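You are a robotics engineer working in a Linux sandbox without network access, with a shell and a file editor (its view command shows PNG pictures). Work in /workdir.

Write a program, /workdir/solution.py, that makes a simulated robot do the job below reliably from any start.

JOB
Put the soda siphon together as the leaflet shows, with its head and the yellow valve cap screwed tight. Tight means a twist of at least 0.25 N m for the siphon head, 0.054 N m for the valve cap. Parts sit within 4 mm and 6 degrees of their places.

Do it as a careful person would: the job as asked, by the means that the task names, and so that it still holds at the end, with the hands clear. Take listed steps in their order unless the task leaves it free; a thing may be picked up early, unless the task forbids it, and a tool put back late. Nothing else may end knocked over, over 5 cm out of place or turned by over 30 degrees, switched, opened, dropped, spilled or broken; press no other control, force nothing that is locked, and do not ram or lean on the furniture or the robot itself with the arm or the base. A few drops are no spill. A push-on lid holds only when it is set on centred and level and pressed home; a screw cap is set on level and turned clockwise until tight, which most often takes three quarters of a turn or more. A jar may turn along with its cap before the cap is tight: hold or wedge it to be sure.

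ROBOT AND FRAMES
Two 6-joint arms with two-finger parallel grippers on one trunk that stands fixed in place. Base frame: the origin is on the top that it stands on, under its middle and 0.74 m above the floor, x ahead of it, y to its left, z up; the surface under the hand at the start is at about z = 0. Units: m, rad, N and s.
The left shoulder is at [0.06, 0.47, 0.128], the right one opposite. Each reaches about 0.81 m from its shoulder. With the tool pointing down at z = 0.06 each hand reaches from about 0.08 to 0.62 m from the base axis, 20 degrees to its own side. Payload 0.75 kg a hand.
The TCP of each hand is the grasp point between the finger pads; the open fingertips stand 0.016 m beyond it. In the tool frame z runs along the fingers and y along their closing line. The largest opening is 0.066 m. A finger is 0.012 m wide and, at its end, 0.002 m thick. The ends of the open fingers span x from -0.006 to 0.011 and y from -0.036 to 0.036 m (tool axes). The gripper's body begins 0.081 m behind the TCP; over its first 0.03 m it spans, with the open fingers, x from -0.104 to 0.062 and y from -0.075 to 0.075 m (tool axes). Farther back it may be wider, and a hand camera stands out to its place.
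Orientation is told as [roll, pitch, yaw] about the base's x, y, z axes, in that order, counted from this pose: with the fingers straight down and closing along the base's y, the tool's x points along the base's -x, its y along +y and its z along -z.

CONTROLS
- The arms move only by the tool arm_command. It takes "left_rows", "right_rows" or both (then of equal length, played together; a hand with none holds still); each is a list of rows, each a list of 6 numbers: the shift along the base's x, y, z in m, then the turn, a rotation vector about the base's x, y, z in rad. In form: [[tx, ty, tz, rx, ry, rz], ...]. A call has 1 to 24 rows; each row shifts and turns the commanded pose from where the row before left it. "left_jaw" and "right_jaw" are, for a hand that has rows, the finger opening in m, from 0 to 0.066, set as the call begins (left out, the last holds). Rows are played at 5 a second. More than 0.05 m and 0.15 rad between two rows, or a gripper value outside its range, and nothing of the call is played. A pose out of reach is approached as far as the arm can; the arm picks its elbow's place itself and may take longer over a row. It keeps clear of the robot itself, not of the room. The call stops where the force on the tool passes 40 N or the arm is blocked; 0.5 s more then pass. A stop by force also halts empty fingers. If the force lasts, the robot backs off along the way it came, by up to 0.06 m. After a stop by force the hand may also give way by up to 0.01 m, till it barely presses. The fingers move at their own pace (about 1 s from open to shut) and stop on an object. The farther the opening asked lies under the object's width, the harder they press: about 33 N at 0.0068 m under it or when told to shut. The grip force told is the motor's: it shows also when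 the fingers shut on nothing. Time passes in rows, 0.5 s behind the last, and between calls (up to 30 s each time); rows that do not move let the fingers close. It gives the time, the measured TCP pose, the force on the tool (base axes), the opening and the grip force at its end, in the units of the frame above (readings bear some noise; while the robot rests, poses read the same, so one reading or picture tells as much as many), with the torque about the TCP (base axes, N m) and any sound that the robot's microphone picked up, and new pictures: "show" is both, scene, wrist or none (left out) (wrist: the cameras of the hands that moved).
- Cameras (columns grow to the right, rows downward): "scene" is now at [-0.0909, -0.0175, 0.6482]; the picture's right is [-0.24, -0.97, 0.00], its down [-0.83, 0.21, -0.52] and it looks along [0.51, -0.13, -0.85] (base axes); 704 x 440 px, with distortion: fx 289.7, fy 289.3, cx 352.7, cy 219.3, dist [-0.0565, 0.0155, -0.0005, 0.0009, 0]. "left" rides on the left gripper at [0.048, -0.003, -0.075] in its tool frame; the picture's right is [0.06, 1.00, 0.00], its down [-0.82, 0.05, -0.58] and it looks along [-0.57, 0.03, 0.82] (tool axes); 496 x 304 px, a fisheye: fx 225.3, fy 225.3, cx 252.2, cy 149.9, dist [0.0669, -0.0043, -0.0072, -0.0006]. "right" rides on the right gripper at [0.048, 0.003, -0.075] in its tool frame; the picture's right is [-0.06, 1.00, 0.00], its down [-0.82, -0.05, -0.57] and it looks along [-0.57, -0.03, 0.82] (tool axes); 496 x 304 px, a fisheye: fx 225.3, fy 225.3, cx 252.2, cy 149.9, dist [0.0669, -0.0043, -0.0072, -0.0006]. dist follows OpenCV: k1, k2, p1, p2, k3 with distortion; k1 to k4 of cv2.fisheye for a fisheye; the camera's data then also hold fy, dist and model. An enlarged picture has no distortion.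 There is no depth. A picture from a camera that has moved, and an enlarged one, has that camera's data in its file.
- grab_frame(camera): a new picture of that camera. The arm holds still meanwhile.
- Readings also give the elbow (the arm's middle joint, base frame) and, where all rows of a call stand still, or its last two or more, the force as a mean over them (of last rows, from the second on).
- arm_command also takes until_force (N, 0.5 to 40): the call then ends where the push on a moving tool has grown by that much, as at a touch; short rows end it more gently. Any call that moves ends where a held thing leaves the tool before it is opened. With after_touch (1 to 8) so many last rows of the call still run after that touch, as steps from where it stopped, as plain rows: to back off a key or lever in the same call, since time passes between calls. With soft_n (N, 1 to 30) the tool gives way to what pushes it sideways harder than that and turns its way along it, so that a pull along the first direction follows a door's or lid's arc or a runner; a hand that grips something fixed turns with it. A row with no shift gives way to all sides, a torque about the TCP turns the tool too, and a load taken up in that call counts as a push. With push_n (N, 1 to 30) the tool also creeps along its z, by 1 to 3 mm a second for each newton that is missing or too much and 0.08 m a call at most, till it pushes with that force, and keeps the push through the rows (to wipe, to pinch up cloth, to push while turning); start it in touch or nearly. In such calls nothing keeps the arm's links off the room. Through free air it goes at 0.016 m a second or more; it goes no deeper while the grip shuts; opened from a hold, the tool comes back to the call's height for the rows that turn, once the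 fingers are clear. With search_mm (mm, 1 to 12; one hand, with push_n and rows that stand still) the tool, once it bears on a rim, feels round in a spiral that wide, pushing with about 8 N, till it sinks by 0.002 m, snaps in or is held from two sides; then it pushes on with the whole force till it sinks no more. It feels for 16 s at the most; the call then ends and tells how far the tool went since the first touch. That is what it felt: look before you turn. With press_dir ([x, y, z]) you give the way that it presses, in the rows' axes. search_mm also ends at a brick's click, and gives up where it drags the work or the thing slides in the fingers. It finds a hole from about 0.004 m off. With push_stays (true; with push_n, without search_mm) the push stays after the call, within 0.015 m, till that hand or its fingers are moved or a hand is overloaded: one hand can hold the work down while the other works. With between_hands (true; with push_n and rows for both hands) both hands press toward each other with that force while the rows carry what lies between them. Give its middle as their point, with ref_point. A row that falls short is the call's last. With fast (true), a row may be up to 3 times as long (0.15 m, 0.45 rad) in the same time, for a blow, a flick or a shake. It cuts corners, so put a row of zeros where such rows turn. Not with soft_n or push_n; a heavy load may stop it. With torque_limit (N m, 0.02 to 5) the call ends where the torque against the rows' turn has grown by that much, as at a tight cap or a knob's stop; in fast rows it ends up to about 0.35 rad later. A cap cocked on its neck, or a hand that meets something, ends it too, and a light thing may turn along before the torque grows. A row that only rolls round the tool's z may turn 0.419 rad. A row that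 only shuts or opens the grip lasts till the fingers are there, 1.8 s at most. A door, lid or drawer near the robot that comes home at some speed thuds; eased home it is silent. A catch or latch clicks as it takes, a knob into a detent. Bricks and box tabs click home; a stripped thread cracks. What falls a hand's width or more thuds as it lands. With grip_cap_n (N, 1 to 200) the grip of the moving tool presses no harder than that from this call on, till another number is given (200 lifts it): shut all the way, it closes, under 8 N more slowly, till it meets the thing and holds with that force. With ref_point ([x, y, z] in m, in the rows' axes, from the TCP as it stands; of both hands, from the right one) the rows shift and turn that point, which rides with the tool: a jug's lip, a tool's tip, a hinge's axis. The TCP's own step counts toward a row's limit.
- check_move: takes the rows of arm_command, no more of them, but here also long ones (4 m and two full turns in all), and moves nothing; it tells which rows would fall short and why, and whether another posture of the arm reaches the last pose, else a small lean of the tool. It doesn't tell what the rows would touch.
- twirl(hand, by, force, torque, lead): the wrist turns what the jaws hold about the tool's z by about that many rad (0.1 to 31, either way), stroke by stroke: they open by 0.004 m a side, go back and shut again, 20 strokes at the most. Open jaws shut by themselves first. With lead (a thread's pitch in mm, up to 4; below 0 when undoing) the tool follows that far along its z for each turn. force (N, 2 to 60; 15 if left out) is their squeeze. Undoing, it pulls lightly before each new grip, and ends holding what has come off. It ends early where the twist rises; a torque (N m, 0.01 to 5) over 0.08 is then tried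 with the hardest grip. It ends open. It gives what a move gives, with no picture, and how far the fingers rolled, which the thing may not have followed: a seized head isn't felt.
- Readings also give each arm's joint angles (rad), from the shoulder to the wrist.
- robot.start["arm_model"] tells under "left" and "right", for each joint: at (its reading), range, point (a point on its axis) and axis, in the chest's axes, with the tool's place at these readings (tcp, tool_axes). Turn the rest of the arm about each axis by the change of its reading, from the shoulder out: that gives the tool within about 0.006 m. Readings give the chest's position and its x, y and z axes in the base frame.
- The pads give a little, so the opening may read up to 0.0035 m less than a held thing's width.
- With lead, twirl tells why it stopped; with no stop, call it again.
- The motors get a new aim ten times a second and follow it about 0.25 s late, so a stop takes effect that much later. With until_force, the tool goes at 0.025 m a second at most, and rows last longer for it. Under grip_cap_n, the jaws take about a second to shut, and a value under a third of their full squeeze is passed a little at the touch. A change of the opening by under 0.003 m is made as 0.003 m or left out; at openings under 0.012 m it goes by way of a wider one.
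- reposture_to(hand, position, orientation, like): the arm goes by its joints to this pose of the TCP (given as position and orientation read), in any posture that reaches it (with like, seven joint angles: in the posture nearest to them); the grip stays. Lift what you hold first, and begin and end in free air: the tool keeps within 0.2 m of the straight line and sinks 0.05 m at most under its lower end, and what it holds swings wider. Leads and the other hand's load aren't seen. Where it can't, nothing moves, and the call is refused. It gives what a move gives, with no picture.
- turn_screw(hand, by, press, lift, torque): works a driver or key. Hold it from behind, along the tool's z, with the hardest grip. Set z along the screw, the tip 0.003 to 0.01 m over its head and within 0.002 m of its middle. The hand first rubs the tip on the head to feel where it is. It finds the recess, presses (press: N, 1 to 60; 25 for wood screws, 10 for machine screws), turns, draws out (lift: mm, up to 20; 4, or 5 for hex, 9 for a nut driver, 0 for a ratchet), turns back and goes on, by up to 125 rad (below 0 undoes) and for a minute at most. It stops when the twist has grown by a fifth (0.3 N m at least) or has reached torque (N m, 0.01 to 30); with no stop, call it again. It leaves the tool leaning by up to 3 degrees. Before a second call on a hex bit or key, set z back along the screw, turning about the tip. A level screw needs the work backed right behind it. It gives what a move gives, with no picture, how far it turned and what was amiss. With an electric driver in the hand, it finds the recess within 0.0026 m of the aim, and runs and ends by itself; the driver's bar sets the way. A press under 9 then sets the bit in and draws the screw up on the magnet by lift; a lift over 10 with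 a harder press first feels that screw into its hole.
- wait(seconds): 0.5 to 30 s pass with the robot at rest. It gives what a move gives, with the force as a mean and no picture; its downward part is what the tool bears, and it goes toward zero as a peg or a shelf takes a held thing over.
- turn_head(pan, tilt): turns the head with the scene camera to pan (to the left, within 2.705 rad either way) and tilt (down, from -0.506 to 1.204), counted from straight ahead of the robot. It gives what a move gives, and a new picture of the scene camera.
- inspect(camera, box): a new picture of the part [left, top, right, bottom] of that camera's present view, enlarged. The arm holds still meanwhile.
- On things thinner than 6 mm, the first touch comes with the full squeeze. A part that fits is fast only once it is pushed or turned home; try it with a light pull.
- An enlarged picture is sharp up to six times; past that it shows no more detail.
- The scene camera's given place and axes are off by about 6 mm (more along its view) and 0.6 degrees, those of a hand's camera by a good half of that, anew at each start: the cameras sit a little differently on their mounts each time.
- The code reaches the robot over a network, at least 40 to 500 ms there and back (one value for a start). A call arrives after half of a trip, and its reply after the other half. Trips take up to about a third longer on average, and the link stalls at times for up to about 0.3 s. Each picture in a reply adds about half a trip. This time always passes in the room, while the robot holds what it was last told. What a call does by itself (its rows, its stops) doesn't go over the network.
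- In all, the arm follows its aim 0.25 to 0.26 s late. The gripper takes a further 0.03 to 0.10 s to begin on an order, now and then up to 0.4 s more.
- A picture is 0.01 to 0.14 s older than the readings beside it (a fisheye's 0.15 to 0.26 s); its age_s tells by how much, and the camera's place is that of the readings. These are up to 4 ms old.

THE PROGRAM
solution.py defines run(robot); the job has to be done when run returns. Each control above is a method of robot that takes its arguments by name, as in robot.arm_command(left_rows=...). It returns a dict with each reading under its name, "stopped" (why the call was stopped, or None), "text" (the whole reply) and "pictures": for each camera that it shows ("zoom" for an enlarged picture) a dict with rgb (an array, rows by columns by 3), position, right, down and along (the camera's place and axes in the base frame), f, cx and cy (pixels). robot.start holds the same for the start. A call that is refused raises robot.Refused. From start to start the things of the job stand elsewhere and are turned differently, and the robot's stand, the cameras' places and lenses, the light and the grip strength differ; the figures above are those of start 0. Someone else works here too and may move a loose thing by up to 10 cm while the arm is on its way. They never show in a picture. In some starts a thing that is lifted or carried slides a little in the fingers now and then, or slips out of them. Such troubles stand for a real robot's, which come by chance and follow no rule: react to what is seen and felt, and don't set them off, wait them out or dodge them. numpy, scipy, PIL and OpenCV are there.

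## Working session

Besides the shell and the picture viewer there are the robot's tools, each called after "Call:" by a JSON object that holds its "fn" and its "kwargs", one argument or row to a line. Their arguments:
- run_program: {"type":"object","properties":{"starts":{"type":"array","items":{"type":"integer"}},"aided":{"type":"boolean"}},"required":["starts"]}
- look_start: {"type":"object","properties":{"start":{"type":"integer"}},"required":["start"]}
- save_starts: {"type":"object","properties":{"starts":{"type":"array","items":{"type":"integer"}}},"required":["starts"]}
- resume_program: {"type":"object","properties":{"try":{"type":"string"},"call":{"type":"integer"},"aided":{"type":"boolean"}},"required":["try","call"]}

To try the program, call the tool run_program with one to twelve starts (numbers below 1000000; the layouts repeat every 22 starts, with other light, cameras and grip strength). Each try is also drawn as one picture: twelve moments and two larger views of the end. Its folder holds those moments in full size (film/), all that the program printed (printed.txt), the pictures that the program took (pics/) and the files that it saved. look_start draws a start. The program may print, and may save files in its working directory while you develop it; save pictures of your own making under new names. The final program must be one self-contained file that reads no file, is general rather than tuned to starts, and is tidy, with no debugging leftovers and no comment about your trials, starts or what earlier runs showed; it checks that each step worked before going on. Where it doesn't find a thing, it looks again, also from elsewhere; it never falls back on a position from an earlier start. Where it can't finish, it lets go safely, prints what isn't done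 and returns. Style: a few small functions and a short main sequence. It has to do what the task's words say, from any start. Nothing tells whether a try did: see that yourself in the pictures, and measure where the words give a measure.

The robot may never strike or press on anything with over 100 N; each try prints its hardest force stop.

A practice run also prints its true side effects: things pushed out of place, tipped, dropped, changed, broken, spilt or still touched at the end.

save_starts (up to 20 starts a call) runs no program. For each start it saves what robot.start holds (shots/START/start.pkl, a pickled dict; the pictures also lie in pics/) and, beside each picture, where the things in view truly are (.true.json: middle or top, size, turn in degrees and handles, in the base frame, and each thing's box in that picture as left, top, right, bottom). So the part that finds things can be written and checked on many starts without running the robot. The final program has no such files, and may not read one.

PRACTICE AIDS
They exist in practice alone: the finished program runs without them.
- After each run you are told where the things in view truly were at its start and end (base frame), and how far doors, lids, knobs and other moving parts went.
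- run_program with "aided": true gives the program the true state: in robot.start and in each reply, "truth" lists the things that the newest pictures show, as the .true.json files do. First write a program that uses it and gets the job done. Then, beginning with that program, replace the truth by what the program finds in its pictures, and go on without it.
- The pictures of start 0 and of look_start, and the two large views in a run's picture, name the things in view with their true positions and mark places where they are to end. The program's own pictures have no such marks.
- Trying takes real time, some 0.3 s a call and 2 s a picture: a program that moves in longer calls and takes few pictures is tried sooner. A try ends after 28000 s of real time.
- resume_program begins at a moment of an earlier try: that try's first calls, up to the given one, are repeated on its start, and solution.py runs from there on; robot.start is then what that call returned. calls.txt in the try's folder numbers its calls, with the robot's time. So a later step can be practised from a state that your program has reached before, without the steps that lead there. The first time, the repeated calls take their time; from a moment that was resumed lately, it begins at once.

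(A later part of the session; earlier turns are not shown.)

```bash
cd /workdir; cat src/a_geom.py src/c_arm.py
```

```text
"""Puts a soda siphon together: neck sleeve, sealing ring, riser tube, siphon head, valve cap.

The left hand stacks the three loose parts into the bottle and then holds its neck, while the right hand screws on
the head and the cap. Every pose comes from fitting the outline of a part to the edges in enlarged pictures.
"""
from collections import namedtuple
from copy import copy
from itertools import product

import cv2
import numpy as np
from scipy.spatial import ConvexHull
from scipy.spatial.distance import cdist
from scipy.spatial.transform import Rotation

X, Y, Z = np.eye(3)
DOWN = np.diag([-1., 1., -1.])
MM = 1e-3
RAY = np.r_[0.6:12:0.7, 12:60:1.5, 60:250:3]*MM


class Setback(Exception):
    """A step did not work out."""


# ---------------------------------------------------------------- geometry

def norm(v):
    return np.linalg.norm(v, axis=-1)


def unit(v):
    return v/np.maximum(norm(v), 1e-12)[..., None]


def rotation(vector):
    return cv2.Rodrigues(np.array(vector, float))[0]


def arc(a, b):
    """The shortest turn, as a rotation vector, from direction a to direction b."""
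    return unit(np.cross(a, b))*np.arctan2(norm(np.cross(a, b)), a @ b)


def spread(shift, turn):
    return np.diag(np.r_[np.ones(3)*shift, np.ones(3)*turn]**2)


class Pose:
    """A rigid placement: rotation matrix R and position p."""

    def __init__(self, R=np.eye(3), p=np.zeros(3)):
        self.R, self.p, self.z = np.array(R, float), np.array(p, float), np.array(R, float)[:, 2]

    def __call__(self, points):
        return np.asarray(points) @ self.R.T + self.p

    def __matmul__(self, other):
        return Pose(self.R @ other.R, self(other.p))

    def __sub__(self, other):
        return np.r_[self.p - other.p, Rotation.from_matrix(self.R @ other.R.T).as_rotvec()]

    def inv(self):
        return Pose(self.R.T, -self.p @ self.R)

    def moved(self, shift=0., turn=(0, 0, 0)):
        return Pose(rotation(turn) @ self.R, self.p + shift)


def tool_axes(azimuth, tilt):
    """The tool pointing down, raised by tilt toward that azimuth."""
    return rotation(azimuth*Z) @ rotation(-tilt*Y) @ DOWN


class Shape:
    """A turned outline of (radius, height, marks), in mm, and the bars that stand out from it. A bar is the solid
    around some rods (start, end, radius); a rod without a radius is a mere edge.

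    Mark c: a circle shows at that corner. Mark o: it shows only where the surface turns away from the eye.
    Mark s: the stretch that follows shows in silhouette."""

    def __init__(self, outline=(), bars=()):
        self.rods = [(np.multiply(start, MM), np.multiply(end, MM), radius*MM) for bar in bars for start, end, radius in bar]
        self.solids = [Hull([end + (radius - 0.15)*rotation(turn*unit(np.subtract(*ends))) @ Y for *ends, radius in bar
                             for end in ends for turn in np.arange(8)*np.pi/4]) for bar in bars if bar[0][2]]
        self.corners = np.array([corner[:2] for corner in outline]).reshape(-1, 2)*MM
        self.marks = [corner[2:] and corner[2] for corner in outline]
        self.radius, self.height = self.corners.max(0, initial=0)
        self.round, self.section = not bars, np.zeros((2500, 250), np.uint8)
        if outline:
            cv2.fillPoly(self.section, [np.int32((self.corners + [0, 0.25])*5e3*16)], 1, shift=4)
            self.section = cv2.erode(self.section, np.ones((3, 3)))

    def hides(self, points, eye):
        """Which of the points lie behind the shape, seen from eye."""
        ways, far = unit(eye - points), norm(eye - points)
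        hidden = np.any([far < 0, *(solid.hides(points, eye) for solid in self.solids)], axis=0)
        nearest = -(points*ways)[:, :2].sum(1)/np.maximum(norm(ways[:, :2])**2, 1e-9)
        near = np.flatnonzero(norm((points + ways*np.clip(nearest, 0, far)[:, None])[:, :2]) < self.radius)
        x, y, z = (points[near, None] + ways[near, None]*np.minimum(RAY, far[near, None])[..., None]).T
        cells = np.int32(np.clip([(z + 0.25)*5e3 + .5, np.hypot(x, y)*5e3 + .5], 0, [[[2499]], [[249]]]))
        hidden[near] |= self.section[cells[0], cells[1]].any(0)
        return hidden

    def contour(self, eye, gap):
        """Points, about gap apart, and tangents of the edges that show from eye."""
        bearing, far = np.arctan2(eye[1], eye[0]), np.hypot(eye[0], eye[1])
        points, tangents = [], []
        lines = [[start, end] + side*unit(np.cross(end - start, eye - start)) for start, end, radius in self.rods
                 for side in {radius, -radius}]
        for (r0, z0), (r, z), (r2, z2), marks in zip(self.corners, self.corners[1:], self.corners[2:], self.marks[1:]):
            if 'c' in marks or 'o' in marks:
                a = np.linspace(0, 2*np.pi, int(np.clip(2*np.pi*r/gap, 12, 200)), endpoint=False) + bearing
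                out, up = far*np.cos(a - bearing) - r, eye[2] - z
                a = a[((z - z0)*out - (r - r0)*up > 0) != ((z2 - z)*out - (r2 - r)*up > 0)] if 'o' in marks else a
                points.append(np.c_[r*np.cos(a), r*np.sin(a), z + 0*a])
                tangents.append(np.c_[-np.sin(a), np.cos(a), 0*a])
            if 's' in marks and abs(cosine := (r - (r2 - r)*(z - eye[2])/(z2 - z))/far) < 0.98:
                for a in bearing + np.arccos(cosine)*np.array([-1, 1]):
                    lines.append(np.array([[r*np.cos(a), r*np.sin(a), z], [r2*np.cos(a), r2*np.sin(a), z2]]))
        for start, end in lines:
            n = int(np.clip(norm(np.cross(unit(eye - start), end - start))/gap, 1, 120))
            points.append(start + np.outer((np.arange(n) + .5)/n, end - start))
            tangents.append(np.tile(unit(end - start), (n, 1)))
        return np.vstack(points), np.vstack(tangents)


class Hull:
    """The convex solid around points given in mm; it only hides things."""

    def __init__(self, points):
        self.faces = ConvexHull(np.array(points)*MM).equations

    def hides(self, points, eye):
        start, end = (np.atleast_2d(p) @ self.faces[:, :3].T + self.faces[:, 3] for p in (points, eye))
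        crossing = start/(start - end + 1e-15)
        enters, leaves = np.where(start > end, crossing, 0).max(1), np.where(start > end, 1, crossing).min(1)
        return np.maximum(enters, 0) < np.minimum(leaves, 1)


class Body:
    """A shape at a pose. What lies under the height `sunk` of its frame is out of sight; `squash` deforms it."""

    sunk, squash, bystanders, mates = -1., np.eye(3), (), ()

    def __init__(self, shape, pose):
        self.shape, self.pose = shape, pose

    def at(self, pose):
        twin = copy(self)
        twin.pose = pose
        return twin

    def amid(self, bystanders, mates):
        """A twin that these bodies may hide; the mates go along wherever it is tried."""
        twin = copy(self)
        twin.bystanders, twin.mates = bystanders, [mate.at(self.pose.inv() @ mate.pose) for mate in mates]
        return twin

    def blockers(self):
        return [self, *self.bystanders, *(mate.at(self.pose @ mate.pose) for mate in self.mates)]

    def play(self, shift, lean, spin):
        """The covariance of its pose. A round body's spin does not show, so that is held fast."""
        covariance, axis = spread(shift, lean), np.r_[0, 0, 0, self.pose.z]
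        return covariance + ((1e-3 if self.shape.round else spin)**2 - lean**2)*np.outer(axis, axis)


# ---------------------------------------------------------------- arms

AXES = np.array([Z, Y, Y, Z, Y, Z])
LINKS = np.array([0*Z, 0.06*X + 0.3*Z, 0.3*Z, 0*Z, 0.2*Z, 0*Z])
LIMITS = np.array([[-3.054, -1.815, 0.035, -3.054, -1.833, -3.054], [3.054, 1.222, 3.107, 3.054, 2.199, 3.054]])
JOINT_DOUBT = np.diag(np.array([0.015, 0.03, 0.03, 0.04, 0.05, 0.04])**2)
FINE = np.array([0.3*MM, 0.3*MM, 1*MM, 0.015, 0.015, 0.015])
OPEN, EMPTY = 0.066, 0.004

# The gripper in its tool frame (mm): a finger's y counts from its pad; balls are centre and radius.
FINGER_EDGES = np.array([[(17, 20, -25), (9, 1.55, 16)], [(6, 0, 16), (-1, 0, 16)], [(-1, 0, 16), (-23.3, 6.17, -45)]])
FINGER = np.array([(9, 0, 16), (9, 2, 16), (-1, 0, 16), (-1, 2, 16), (17, 0, -25), (17, 20, -25), (-8, 20, -25),
                   (22, 6, -80), (22, 40, -80), (-30, 6, -80), (-30, 40, -80), (-23.3, 6, -45)])
FINGER_HULLS = Hull(FINGER), Hull(FINGER*[1, -1, 1])
FINGER_BALLS = np.array([(3, 2, 9, 7), (2, 10, -20, 15), (0, 20, -52, 22)])
HAND_HULLS = [Hull([*product(*spans)]) for spans in (((-22, 22), (-75, 75), (-72, -108)), ((-28, 28), (-28, 28), (-81, -230)),
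                                                     ((-104, -40), (-23, 23), (-81, -125)), ((35, 62), (-9, 9), (-70, -100)))]
FOREARM_BALLS = np.array([(0, 0, z, 40) for z in (-60, -130, -200)])
HAND_BALLS = np.array([*((0, y, -90, 25) for y in (-58, -20, 20, 58)), (46, 0, -84, 22), (-82, 0, -102, 31), (-45, 0, -102, 28),
                       (0, 0, -125, 38), (0, 0, -170, 42), (0, 0, -210, 45)])


def placed(pose, balls):
    return np.array([(*pose(np.multiply(centre, MM)), radius*MM) for *centre, radius in balls])


def eased(count):
    """Fractions of a way, for that many rows at full pace, that start and end gently."""
    count = int(1.5*count) + 1
    return (1 - np.cos(np.pi*np.arange(1, count + 1)/count))/2


def lead(q, way):
    """How far ahead of the joints the aim has to be for them to move that way."""
    stretch = max(0., q[1] + 0.4)
    return (way*np.array([2.5, 9 + 14*stretch, 7, 4, 4, 2]) - [0, 6 + 30*stretch, 0, 0, 0, 0])*1e-3


class Arm:
    """One arm. Its soft joints are steered one by one against their friction, and what its camera shows corrects
    its readings. Poses and `joints` are the best guess at the true ones; `q` and `aim` are as read and as told."""

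    def __init__(self, robot, side):
        self.robot, self.side = robot, side
        self.shoulder = np.array([0.06, 0.47 if side == 'left' else -0.47, 0.128])
        self.offset = np.zeros(6)
        self.camera, self.mount, self.load = Camera(robot, side, robot.start['pictures'][side]), Pose(), None
        camera = self.camera.pose
        self.read(robot.start)
        self.aim = self.solve(Pose(DOWN, self.pose.p))
        self.mount, self.camera.pose = self.pose.inv() @ camera, camera

    @property
    def pose(self):
        return self.camera.pose @ self.mount.inv()

    @property
    def joints(self):
        return self.q + self.offset

    def frames(self, q):
        """The frames at the far ends of the six links; the last one is the tool's."""
        frames = [Pose(p=self.shoulder)]
        for angle, axis, link in zip(q, AXES, LINKS):
            R = frames[-1].R @ rotation(angle*axis)
            frames.append(Pose(R, frames[-1].p + R @ link))
        return frames[1:]

    def jacobian(self, q, point):
        frames = self.frames(q)
        axes = np.array([frame.R @ axis for frame, axis in zip(frames, AXES)])
        return np.c_[np.cross(axes, point - [self.shoulder, *(frame.p for frame in frames[:5])]), axes].T

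    def solve(self, pose):
        """The joint angles for a tool pose; for one out of reach, those of the stretched arm."""
        x, y, z = pose.p - norm(LINKS[4])*pose.z - self.shoulder
        upper, fore, kink = norm(LINKS[1]), norm(LINKS[2]), np.arctan2(LINKS[1, 0], LINKS[1, 2])
        bend = np.arccos(np.clip((x*x + y*y + z*z - upper**2 - fore**2)/(2*upper*fore), -1, 1))
        lean = np.arctan2(np.hypot(x, y), z) - np.arctan2(fore*np.sin(bend), upper + fore*np.cos(bend))
        W = (rotation(np.arctan2(y, x)*Z) @ rotation((lean + bend)*Y)).T @ pose.R
        return np.array([np.arctan2(y, x), lean - kink, bend + kink, np.arctan2(W[1, 2], W[0, 2]),
                         np.arccos(np.clip(W[2, 2], -1, 1)), np.arctan2(W[2, 1], -W[2, 0])])

    def read(self, reply):
        side = self.side
        tool = Pose(Rotation.from_euler('xyz', reply[side + '_orientation']).as_matrix() @ DOWN, reply[side + '_position'])
        q = np.delete(reply[side + '_joint angles'], 2)*([-1, 1, 1, -1, 1, -1] if side == 'left' else 1)
        weights = np.r_[1, 1, 1, .15, .15, .15]
        J = weights[:, None]*self.jacobian(q, tool.p)
        self.q = q + np.linalg.solve(J.T @ J + 4e-4*np.eye(6), J.T @ (weights*(tool - self.frames(q)[-1])))
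        self.reply, self.width = reply, reply[side + '_grip_width']
        self.camera.pose = self.frames(self.joints)[-1] @ self.mount
        if self.load:
            self.load.follow()

    def camera_doubt(self):
        J = self.jacobian(self.joints, self.camera.pose.p)
        return J @ JOINT_DOUBT @ J.T + spread(1e-4, 1e-3)

    def believe_camera(self):
        """Sets the joints' offsets so that the camera lies where its pictures have put it."""
        seen = self.camera.pose
        for _ in range(3):
            self.camera.pose = self.frames(self.joints)[-1] @ self.mount
            J = self.jacobian(self.joints, self.camera.pose.p)
            self.offset = self.offset + JOINT_DOUBT @ J.T @ np.linalg.solve(self.camera_doubt(), seen - self.camera.pose)

    def bare(self, width):
        """A twin with empty fingers at that opening."""
        twin = copy(self)
        twin.load, twin.width = None, width
        return twin

    def blockers(self):
        fingers = [Body(hull, self.pose @ Pose(p=side*self.width/2*Y)) for hull, side in zip(FINGER_HULLS, (1, -1))]
        return fingers + [Body(hull, self.pose) for hull in HAND_HULLS]

    def balls(self, postures):
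        """For each row of joint angles, the balls that cover forearm, hand and load."""
        finger = FINGER_BALLS + [0, self.width/2/MM, 0, 0]
        balls = np.vstack([HAND_BALLS, finger, finger*[1, -1, 1, 1]])*MM
        balls = np.vstack([balls, placed(self.load.local, self.load.balls)]) if self.load else balls
        balls, riders = np.tile(np.vstack([FOREARM_BALLS*MM, balls]), (len(postures), 1, 1)), len(FOREARM_BALLS)
        for joint in range(5, -1, -1):
            turns = Rotation.from_rotvec(np.outer(postures[:, joint], -AXES[joint])).as_matrix()
            moved = balls[:, riders*(joint > 2):, :3]
            moved[:] = (moved + LINKS[joint]) @ turns
        return balls + np.r_[self.shoulder, 0]

    def send(self, aims, **options):
        """Plays joint aims as rows; gives whether all of them were played."""
        rows, pose = [], self.frames(self.aim)[-1]
        for aim in np.clip(aims, *(LIMITS + [[0.02], [-0.02]])):
            step = self.frames(aim)[-1] - pose
            count = 1 + int(max(norm(step[:3])/0.04, norm(step[3:])/0.13, *np.abs(aim - self.aim)/0.13))
            for self.aim in np.linspace(self.aim, aim, count + 1)[1:]:
                before, pose = pose, self.frames(self.aim)[-1]
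                rows.append((pose - before).tolist())
        for first in range(0, len(rows), 24):
            least = self.width - 0.004 if self.load and not options else -1
            self.read(self.robot.arm_command(**{self.side + '_rows': rows[first:first + 24]}, **options))
            if self.reply['stopped'] or self.width < least:
                self.aim = self.q + lead(self.q, 0)
                return False
        return True

    def drive(self, aims):
        if not self.send(aims):
            raise Setback(f'the {self.side} arm was stopped ({self.reply["stopped"] or "its load slipped"})')

    def follow(self, path):
        """Moves along a path of joint angles, with the aim so far ahead of each joint as its friction needs."""
        path = np.vstack([self.q, path - self.offset])
        ways = np.clip(np.diff(path, axis=0)*len(path)/0.004, -1, 1)
        aims = [q + lead(q, way) for q, way in zip(path, [ways[0], *ways])]
        self.drive([*aims, aims[-1], path[-1] + lead(path[-1], 0)])
        self.aim = self.q + lead(self.q, 0)

    def line(self, start, goal, pace):
        """Joint angles along the straight way from joint angles to a tool pose, at pace (m a row)."""
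        pose, path = self.frames(start)[-1], [start]
        step = goal - pose
        for share in eased(max(norm(step[:3]), norm(step[3:])/5)/pace):
            path.append(self.solve(pose.moved(share*step[:3], share*step[3:])))
        return np.unwrap(path, axis=0)[1:]

    def move(self, goal, pace=0.008):
        self.follow(self.line(self.joints, goal, pace))

    def nudge(self, change, point, way):
        """One small step of a point; gives the joints' new ways. Shoulder and elbow only turn back where it pays."""
        J, options = self.jacobian(self.joints, point)/FINE[:, None], []
        for used in product([1], [1, 0], [1, 0], [1], [1], [1]):
            step = np.linalg.solve((J*used).T @ (J*used) + 400*np.eye(6), (J*used).T @ (change/FINE))
            options.append((norm(J @ step - change/FINE)**2 + 0.8*np.sum((used*(step*way <= 0))[1:3]), step))
        step = min(options, key=lambda option: option[0])[1]
        new_way = np.clip(way + step/[4e-3, 1e-6, 1e-6, 4e-3, 4e-3, 4e-3], -1, 1)
        self.drive([self.aim + step + lead(self.q + step, new_way) - lead(self.q, way)])
        return new_way

    def glide(self, goal, point=np.zeros(3), step=3*MM, give=9*MM):
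        """Takes a point of the tool frame straight to its place in small, corrected steps.

        Ends early, and eases off, where something holds it back by `give`; gives the distance that is left."""
        along, way, slack = unit(goal(point) - self.pose(point)), np.zeros(6), self.aim - self.q - lead(self.q, 0)
        for count in range(int(1.5*norm(goal(point) - self.pose(point))/step) + 9, -1, -1):
            error = np.r_[goal(point) - self.pose(point), (goal - self.pose)[3:]]
            strain = self.aim - self.q - lead(self.q, way) - slack
            there = norm(error/FINE) < 2.2
            if there or not count or norm(self.jacobian(self.joints, self.pose(point))[:3] @ strain) > give:
                break
            far = max(error[:3] @ along - step/2, 0)
            way = self.nudge(0.6*error + np.r_[along*(min(far, step) - 0.6*far), 0, 0, 0], self.pose(point), way)
        if way.any():
            self.drive([self.q + lead(self.q, 0) + slack + strain*(1 if there else 0.3)])
        return norm(goal(point) - self.pose(point))

    def roll(self, angle, pace, advance=0., **options):
        """Turns the wrist at pace (rad a row) while the tool goes ahead; gives whether it got all the way."""
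        end = self.solve(self.frames(self.aim)[-1] @ Pose(p=advance*Z))
        end[5] = self.aim[5] + angle
        return self.send(np.linspace(self.aim, end, int(abs(angle)/pace) + 2)[1:], **options)

    def jaws(self, opening, **options):
        self.send([self.aim]*(2 + int(abs(opening - self.width)/0.012)), **{self.side + '_jaw': opening}, **options)

    def calibrate(self):
        """Finds how the camera sits on the hand from where it sees the fingers."""
        matches, prior = [], {self.camera: (self.camera.pose, spread(0.004, 0.007))}
        tool = self.pose
        for opening in (0.03, OPEN):
            self.jaws(opening)
            edges = FINGER_EDGES + self.width/2/MM*Y
            fingers = Body(Shape(bars=[[(*edge, 0)] for edge in (*edges, *edges*[1, -1, 1])]), tool)
            self.camera.pose = prior[self.camera][0]
            match = search(self.camera.zoom(tool([0*Z]), 0.048), fingers, 0.012, 0.012)
            if match.score > SURE:
                matches.append(match._replace(body=fingers))
        adjust(matches, prior)
        self.mount = tool.inv() @ self.camera.pose
```

```bash
cd /workdir; cat src/b_vision.py; cat src/t1.py src/t3.py; cat build.sh; cat dev/ed.py
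```

```text
# ---------------------------------------------------------------- fitting outlines to pictures

Match = namedtuple('Match', 'view body points pixels normals weights score', defaults=[0.])
NO_MATCH = Match(None, None, (), (), (), ())
SURE = 0.5
TABLE = np.arange(-0.08, 0.6, 0.003), np.arange(-0.55, 0.55, 0.003)


class View:
    """An enlarged picture, taken by the camera `eye`."""

    def __init__(self, picture, eye):
        self.eye, self.rgb, self.f = eye, picture['rgb'], picture['f']
        self.middle = np.array([picture['cx'], picture['cy']])
        smooth = cv2.GaussianBlur(np.float32(self.rgb), (0, 0), 1.0)
        self.slopes = cv2.Sobel(smooth, -1, 1, 0)/8, cv2.Sobel(smooth, -1, 0, 1)/8
        self.noise = max(0.12, 0.8*np.median(norm(self.slopes[0])))
        self.maps = {shrink: [self.edge_map(angle, shrink) for angle in np.arange(12)*np.pi/12] for shrink in (2, 4)}

    def distinct(self, gx, gy, nx, ny):
        """The slope across a line with the normal (nx, ny), and how clearly (0 to 1) it makes an edge."""
        across = norm(gx*nx + gy*ny)
        excess = np.maximum(across - 2*norm(gy*nx - gx*ny) - self.noise, 0)
        return across, excess/(excess + 3*self.noise)

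    def edge_map(self, angle, shrink):
        """How much each pixel of the shrunk picture stands out as an edge with its normal at that angle."""
        half = [cv2.resize(slope, None, fx=.5, fy=.5, interpolation=cv2.INTER_AREA) for slope in self.slopes]
        clear = self.distinct(*half, np.float32(np.cos(angle)), np.float32(np.sin(angle)))[1]
        clear = cv2.resize(clear, None, fx=2/shrink, fy=2/shrink, interpolation=cv2.INTER_AREA)
        clear = cv2.GaussianBlur(cv2.dilate(clear, np.ones((3, 3)))/2 + clear/2, (0, 0), 0.8)
        return clear - 0.6*cv2.blur(clear, (13, 13))

    def project(self, points):
        local = self.eye.pose.inv()(points)
        return local[..., :2]/np.maximum(local[..., 2:], MM)*self.f + self.middle

    def scale(self, body):
        """The size of a pixel where the body's axis passes the middle of the picture."""
        ray = self.eye.pose.R @ unit(np.r_[np.array(self.rgb.shape[1::-1])/2 - self.middle, self.f])
        axis = body.pose(np.outer(np.linspace(0, body.shape.height, 9), Z)) - self.eye.pose.p
        return max(axis[np.argmax(unit(axis) @ ray)] @ self.eye.pose.z, 0.03)/self.f

    def outline(self, body, margin=4, gap=5):
        """The visible contour points of a body: in its own frame, in pixels, and their normals in the picture."""
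        eye = self.eye.pose.p
        points, tangents = body.shape.contour(body.pose.inv()(eye), 0.7*gap*self.scale(body))
        pixels = self.project(body.pose(points @ body.squash))
        normals = unit(self.project(body.pose((points + 1e-5*tangents) @ body.squash)) - pixels)[:, ::-1]*[1, -1]
        inside = np.all((pixels > margin) & (pixels < np.array(self.rgb.shape[1::-1]) - 1 - margin), axis=1)
        shown = np.flatnonzero(inside & (points[:, 2] >= body.sunk))
        for blocker in body.blockers():
            shown = shown[~blocker.shape.hides((blocker.pose.inv() @ body.pose)(points[shown]), blocker.pose.inv()(eye))]
        shown = shown[np.unique(pixels[shown]//gap @ [1, 1000], return_index=True)[1]]
        return points[shown] @ body.squash, pixels[shown], normals[shown]

    def rates(self, points, normals, pivot):
        """How fast the pixels of points move along their normals as the points shift, and turn about the pivot."""
        local = self.eye.pose.inv()(points)
        rate = np.c_[normals, -(normals*local[:, :2]).sum(1)/local[:, 2]]*self.f/local[:, 2:] @ self.eye.pose.R.T
        return np.c_[rate, np.cross(points - pivot, rate)]

    def match(self, body, reach):
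        """Pairs each visible contour point with the likeliest edge within reach (pixels) along its normal."""
        points, pixels, normals = self.outline(body)
        if not len(points):
            return NO_MATCH
        offsets, rows = np.arange(-reach - .5, reach + .6, .5), np.arange(len(points))
        sideways = np.arange(-3, 3.1, 1.5)[:, None]*(normals[:, ::-1]*[-1, 1])[:, None, None]
        at = np.float32(pixels[:, None, None] + offsets[:, None, None]*normals[:, None, None] + sideways)
        slopes = [cv2.remap(slope, at.reshape(len(at), -1, 2), None, cv2.INTER_LINEAR).reshape(len(at), -1, 5, 3).mean(2)
                  for slope in self.slopes]
        across, clear = self.distinct(*slopes, normals[:, :1, None], normals[:, 1:, None])
        a, b, c = across[:, :-2], across[:, 1:-1], across[:, 2:]
        clear = clear[:, 1:-1]*((b >= a) & (b > c))
        best = np.argmax(clear*np.exp(-(offsets[1:-1]/reach)**2), axis=1)
        fine = np.clip((a - c)[rows, best]/np.minimum(2*(a - 2*b + c)[rows, best], -1e-6), -1, 1)
        found = pixels + (offsets[1:-1][best] + fine/2)[:, None]*normals
        return Match(self, body, points, found, normals, clear[rows, best])


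def misfit(match):
    return ((match.pixels - match.view.project(match.body.pose(match.points)))*match.normals).sum(1)


def adjust(matches, priors, slack=np.inf, rounds=3):
    """Moves the bodies and cameras in priors, {body: (expected pose, covariance)}, till the matches agree."""
    slots = {body: slice(6*i, 6*i + 6) for i, body in enumerate(priors)}
    for _ in range(rounds):
        normal, pull = np.zeros((6*len(slots), 6*len(slots))), np.zeros(6*len(slots))
        for body, (pose, covariance) in priors.items():
            weight = np.linalg.inv(covariance)
            normal[slots[body], slots[body]], pull[slots[body]] = weight, weight @ (pose - body.pose)
        for match in matches:
            world, error, jacobian = match.body.pose(match.points), misfit(match), np.zeros((len(match.points), len(pull)))
            for body, sign in ((match.body, 1), (match.view.eye, -1)):
                if body in slots:
                    jacobian[:, slots[body]] = sign*match.view.rates(world, match.normals, body.pose.p)
            weights = match.weights/(1 + (error/slack)**2)**2/6
            normal, pull = normal + jacobian.T*weights @ jacobian, pull + jacobian.T*weights @ error
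        step = np.linalg.solve(normal, pull)
        for body, slot in slots.items():
            body.pose = body.pose.moved(step[slot][:3], step[slot][3:])


def merge(matches, match, priors):
    """Adds a match and adjusts the poses to it, unless it is at odds with the matches so far."""
    poses, joint = {body: body.pose for body in priors}, [*matches, match]
    adjust(joint, priors)
    if all(np.average(misfit(m)**2, weights=m.weights) < 1 + (0.3*MM/m.view.scale(m.body))**2 for m in joint):
        return joint
    for body, pose in poses.items():
        body.pose = pose
    return matches


def fit(view, body, expected, doubt, lean):
    """Draws the body onto the nearest edges and scores that match.

    The score is the share of the contour that lies on an edge, averaged with the share for the way it is least held.
    Marks are lost for a short contour, the more so in a wide search, and for lying far from the expected pose."""
    grain = max(1, 0.22*MM/view.scale(body))
    for reach in np.round(grain*np.array([6, 4, 3, 2, 2])):
        if (match := view.match(body, reach)) is NO_MATCH:
            return match
        adjust([match], {body: (expected, body.play(doubt, lean, 2*lean))}, 0.35*reach, 2)
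    hits = (np.abs(misfit(match)) < 1.2*grain) & (match.weights > 0.2)
    rates = view.rates(body.pose(match.points), match.normals, body.pose.p)
    floor = np.linalg.inv(spread(MM, 0.02))*20
    least = np.linalg.eigvals(np.linalg.solve(rates.T @ rates + floor, rates.T*hits @ rates + floor)).real.min()
    away = norm((body.pose(match.points) - expected(match.points)).mean(0))/doubt
    score = (least + hits.mean())/2*min(hits.sum()/(30 + 1500*doubt), 1) - 0.08*away**2
    return match._replace(weights=match.weights*hits, score=score)


def slide(view, pixels, normals, reach, shrink):
    """The shift, of up to reach pixels, at which contour points meet the most edges, and a score for it."""
    k = int(min(reach, 400)/shrink) + 1
    score = np.zeros((2*k + 1, 2*k + 1), np.float32)
    directions = np.int32(np.round(np.arctan2(normals[:, 1], normals[:, 0])*12/np.pi)) % 12
    for (u, v), direction in zip((np.int32((pixels + 0.5)//shrink) - k).tolist(), directions):
        patch = view.maps[shrink][direction][max(v, 0):max(v + 2*k + 1, 0), max(u, 0):max(u + 2*k + 1, 0)]
        score[max(-v, 0):, max(-u, 0):][:patch.shape[0], :patch.shape[1]] += patch
    v, u = np.unravel_index(score.argmax(), score.shape)
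    return np.array([u - k, v - k])*shrink, score.max()/max(len(pixels), 20)


def scatter(view, body, doubt, lean, count, shrink):
    """Tries that many depths and leans of a body, each slid across the view; gives scores and poses, best first."""
    reach = doubt/view.scale(body)
    points, _, normals = view.outline(body, margin=-reach/3, gap=12)
    if len(points) < 8:
        return []
    middle, trials = body.pose(points.mean(0)), []
    for sample in (0.5 + np.outer(np.arange(count), [0.8567, 0.7339, 0.6287, 0.5386])) % 1*2 - 1:
        place = middle + doubt*sample[0]*unit(middle - view.eye.pose.p)
        pose = Pose(rotation(body.pose.R @ (sample[1:]*[1, 1, 0 if body.shape.round else 2])*lean), place) @ body.pose.moved(-middle)
        shift, score = slide(view, view.project(pose(points)), normals, reach, shrink)
        start, end = (unit(np.r_[view.project(place) + s - view.middle, view.f]) @ view.eye.pose.R.T for s in (0, shift))
        trials.append((score, pose.moved((end - start)*norm(place - view.eye.pose.p))))
    return sorted(trials, key=lambda trial: -trial[0])


def better(*matches):
    return max(matches, key=lambda match: match.score)


def polish(view, body, pose, doubt, lean):
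    """Fits the body from the best of some poses close around that one, and again for as long as that gains."""
    best, gain = NO_MATCH, 1.
    while gain > 0.03 and best.score < 0.8 and (near := scatter(view, body.at(pose), doubt/5 + MM, lean/2.5, 40, 2)):
        match = fit(view, body.at(near[0][1]), body.pose, doubt, lean)
        best, gain, pose = better(best, match), match.score - best.score, match.body and match.body.pose
    return best


def search(view, body, doubt, lean):
    """The best match for the body up to doubt (m) and lean (rad) from where it is expected."""
    best, tried, apart = NO_MATCH, [], np.repeat([0.3*doubt, 0.6*lean], 3)
    for _, pose in scatter(view, body, doubt, lean, int(8000*doubt) + 10, 4 if doubt > 6*MM else 2)[:30]:
        if len(tried) < 6 and best.score < 0.75 and all(norm((pose - other)/apart) > 1 for other in tried):
            tried.append(pose)
            best = better(best, polish(view, body, pose, doubt, lean))
    return best


class Camera:
    """One of the robot's cameras, at its best known pose."""

    def __init__(self, robot, name, picture):
        self.robot, self.name, self.lens = robot, name, picture
        axes = np.transpose([picture['right'], picture['down'], picture['along']])
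        self.pose = Pose(Rotation.from_matrix(axes).as_matrix(), picture['position'])

    def pixels(self, points):
        local, lens = self.pose.inv()(points), self.lens
        angle = np.arctan2(norm(local[:, :2]), local[:, 2])
        radius = angle if lens['model'] == 'fisheye' else np.tan(np.minimum(angle, 1.2))
        radius = radius*(1 + lens['dist'][0]*radius**2 + lens['dist'][1]*radius**4)
        return unit(local[:, :2])*radius[:, None]*lens['f'] + [lens['cx'], lens['cy']]

    def zoom(self, points, radius):
        """An enlarged view of the balls of that radius around those of the points that are in sight, or None."""
        size, pixels = np.array(self.lens['rgb'].shape[1::-1]), self.pixels(points)
        reach = radius*self.lens['f']/norm(points - self.pose.p)[:, None]
        shown = np.all((pixels > -reach/3) & (pixels < size + reach/3), axis=1)
        if not shown.any():
            return None
        box = np.clip([(pixels - reach)[shown].min(0), (pixels + reach)[shown].max(0)], 0, size)
        return View(self.robot.inspect(camera=self.name, box=np.int32(box).ravel().tolist())['pictures']['zoom'], self)

    def screened(self, point, screens):
        """Whether the line of sight to a point passes through one of the screens (balls)."""
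        ray, ways = point - self.pose.p, screens[:, :3] - self.pose.p
        return np.any(norm(ways - np.outer(np.clip(ways @ ray/(ray @ ray), 0, 1), ray)) < screens[:, 3])

    def patches(self, tint, height, radius):
        """Places at that height where a patch of that size has most of the tint, best first.

        The tint weighs the logarithms of red, green and blue."""
        rgb = self.robot.grab_frame(camera=self.name)['pictures'][self.name]['rgb']
        places, cells = np.stack(np.meshgrid(*TABLE, [height]), axis=-1)[:, :, 0], radius/0.003
        pixels = np.float32(self.pixels(places.reshape(-1, 3))).reshape(len(places), -1, 2)
        plan = cv2.remap(np.log(rgb + 12.) @ tint, pixels, None, cv2.INTER_LINEAR, None, cv2.BORDER_REPLICATE)
        plan = cv2.morphologyEx(plan, cv2.MORPH_TOPHAT, np.ones((int(2.6*cells),)*2))
        rise = cv2.GaussianBlur(plan, (0, 0), 0.7*cells) - cv2.GaussianBlur(plan, (0, 0), 2*cells)
        rise *= np.where((places[..., 0] > 0.25 - height/2) & (places[..., 1] < -0.04), 0.5, 1)  # the leaflet's pictures
        peaks = (rise == cv2.dilate(rise, np.ones((11, 11)))) & (rise > 0.005)
        return places[peaks][np.argsort(-rise[peaks])]




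STATE, STEPS = None, slice(0, 5)
def tell(cell, part):
    R = cell.right; T = {t['name']: t for t in cell.robot.grab_frame(camera='scene').get('truth') or []}; b = T.get('siphon bottle'); T = T.get(part.name)
    say(f"q6 {R.q[5]:.3f} lag {R.aim[5]-R.q[5]:.3f} T {R.reply['right_wrist_torque'][2]} LT {R.reply['left_wrist_torque'][2]} Fz {R.reply['right_force'][2]} z {part.pose.p[2]*1e3:.1f} w {R.width}", T and (T['foot_top_z'], T['yaw'], T['tilt']) or '', b and b['yaw'])


DROP = {'neck sleeve': 1, 'sealing ring': 1, 'riser tube': 1, 'siphon head': 1, 'valve cap': 1}
_follow0 = Arm.follow
def follow0(self, path):
    part = self.load
    if part and DROP.get(part.name) and len(path) > 12:
        DROP[part.name] -= 1
        rng = np.random.default_rng(int(1e4*sum(self.robot.start['right_position'])) % 1000 + len(part.name))
        n = int(len(path)*rng.uniform(0.25, 0.8))
        aims = [q - self.offset + lead(q, 0) for q in path]
        self.drive(aims[:n])
        self.send(aims[n:n + 3], **{self.side + '_jaw': min(OPEN, self.width + 0.012)})
        self.jaws(0.)
        say('FORCED DROP', part.name, (part.pose.p*1e3).round(0))
        raise Setback('forced drop')
    _follow0(self, path)
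Arm.follow = follow0
#!/bin/bash
# build.sh main-part [debug...] -> solution.py
cd /workdir; cat src/a_geom.py src/b_vision.py src/c_arm.py src/d_cell.py "$@" > solution.py; python3 -m py_compile solution.py && wc -l solution.py
def sub(f,a,b,c=1):
    s=open(f).read(); assert a in s,(f,a); open(f,'w').write(s.replace(a,b) if c==0 else s.replace(a,b,c))
def between(f,a,b,new):
    s=open(f).read(); i=s.index(a); j=s.index(b,i) if b else len(s); open(f,'w').write(s[:i]+new+s[j:])
A,B,C,D,J,G='src/a_geom.py','src/b_vision.py','src/c_arm.py','src/d_cell.py','src/e_job.py','src/debug.py'
```

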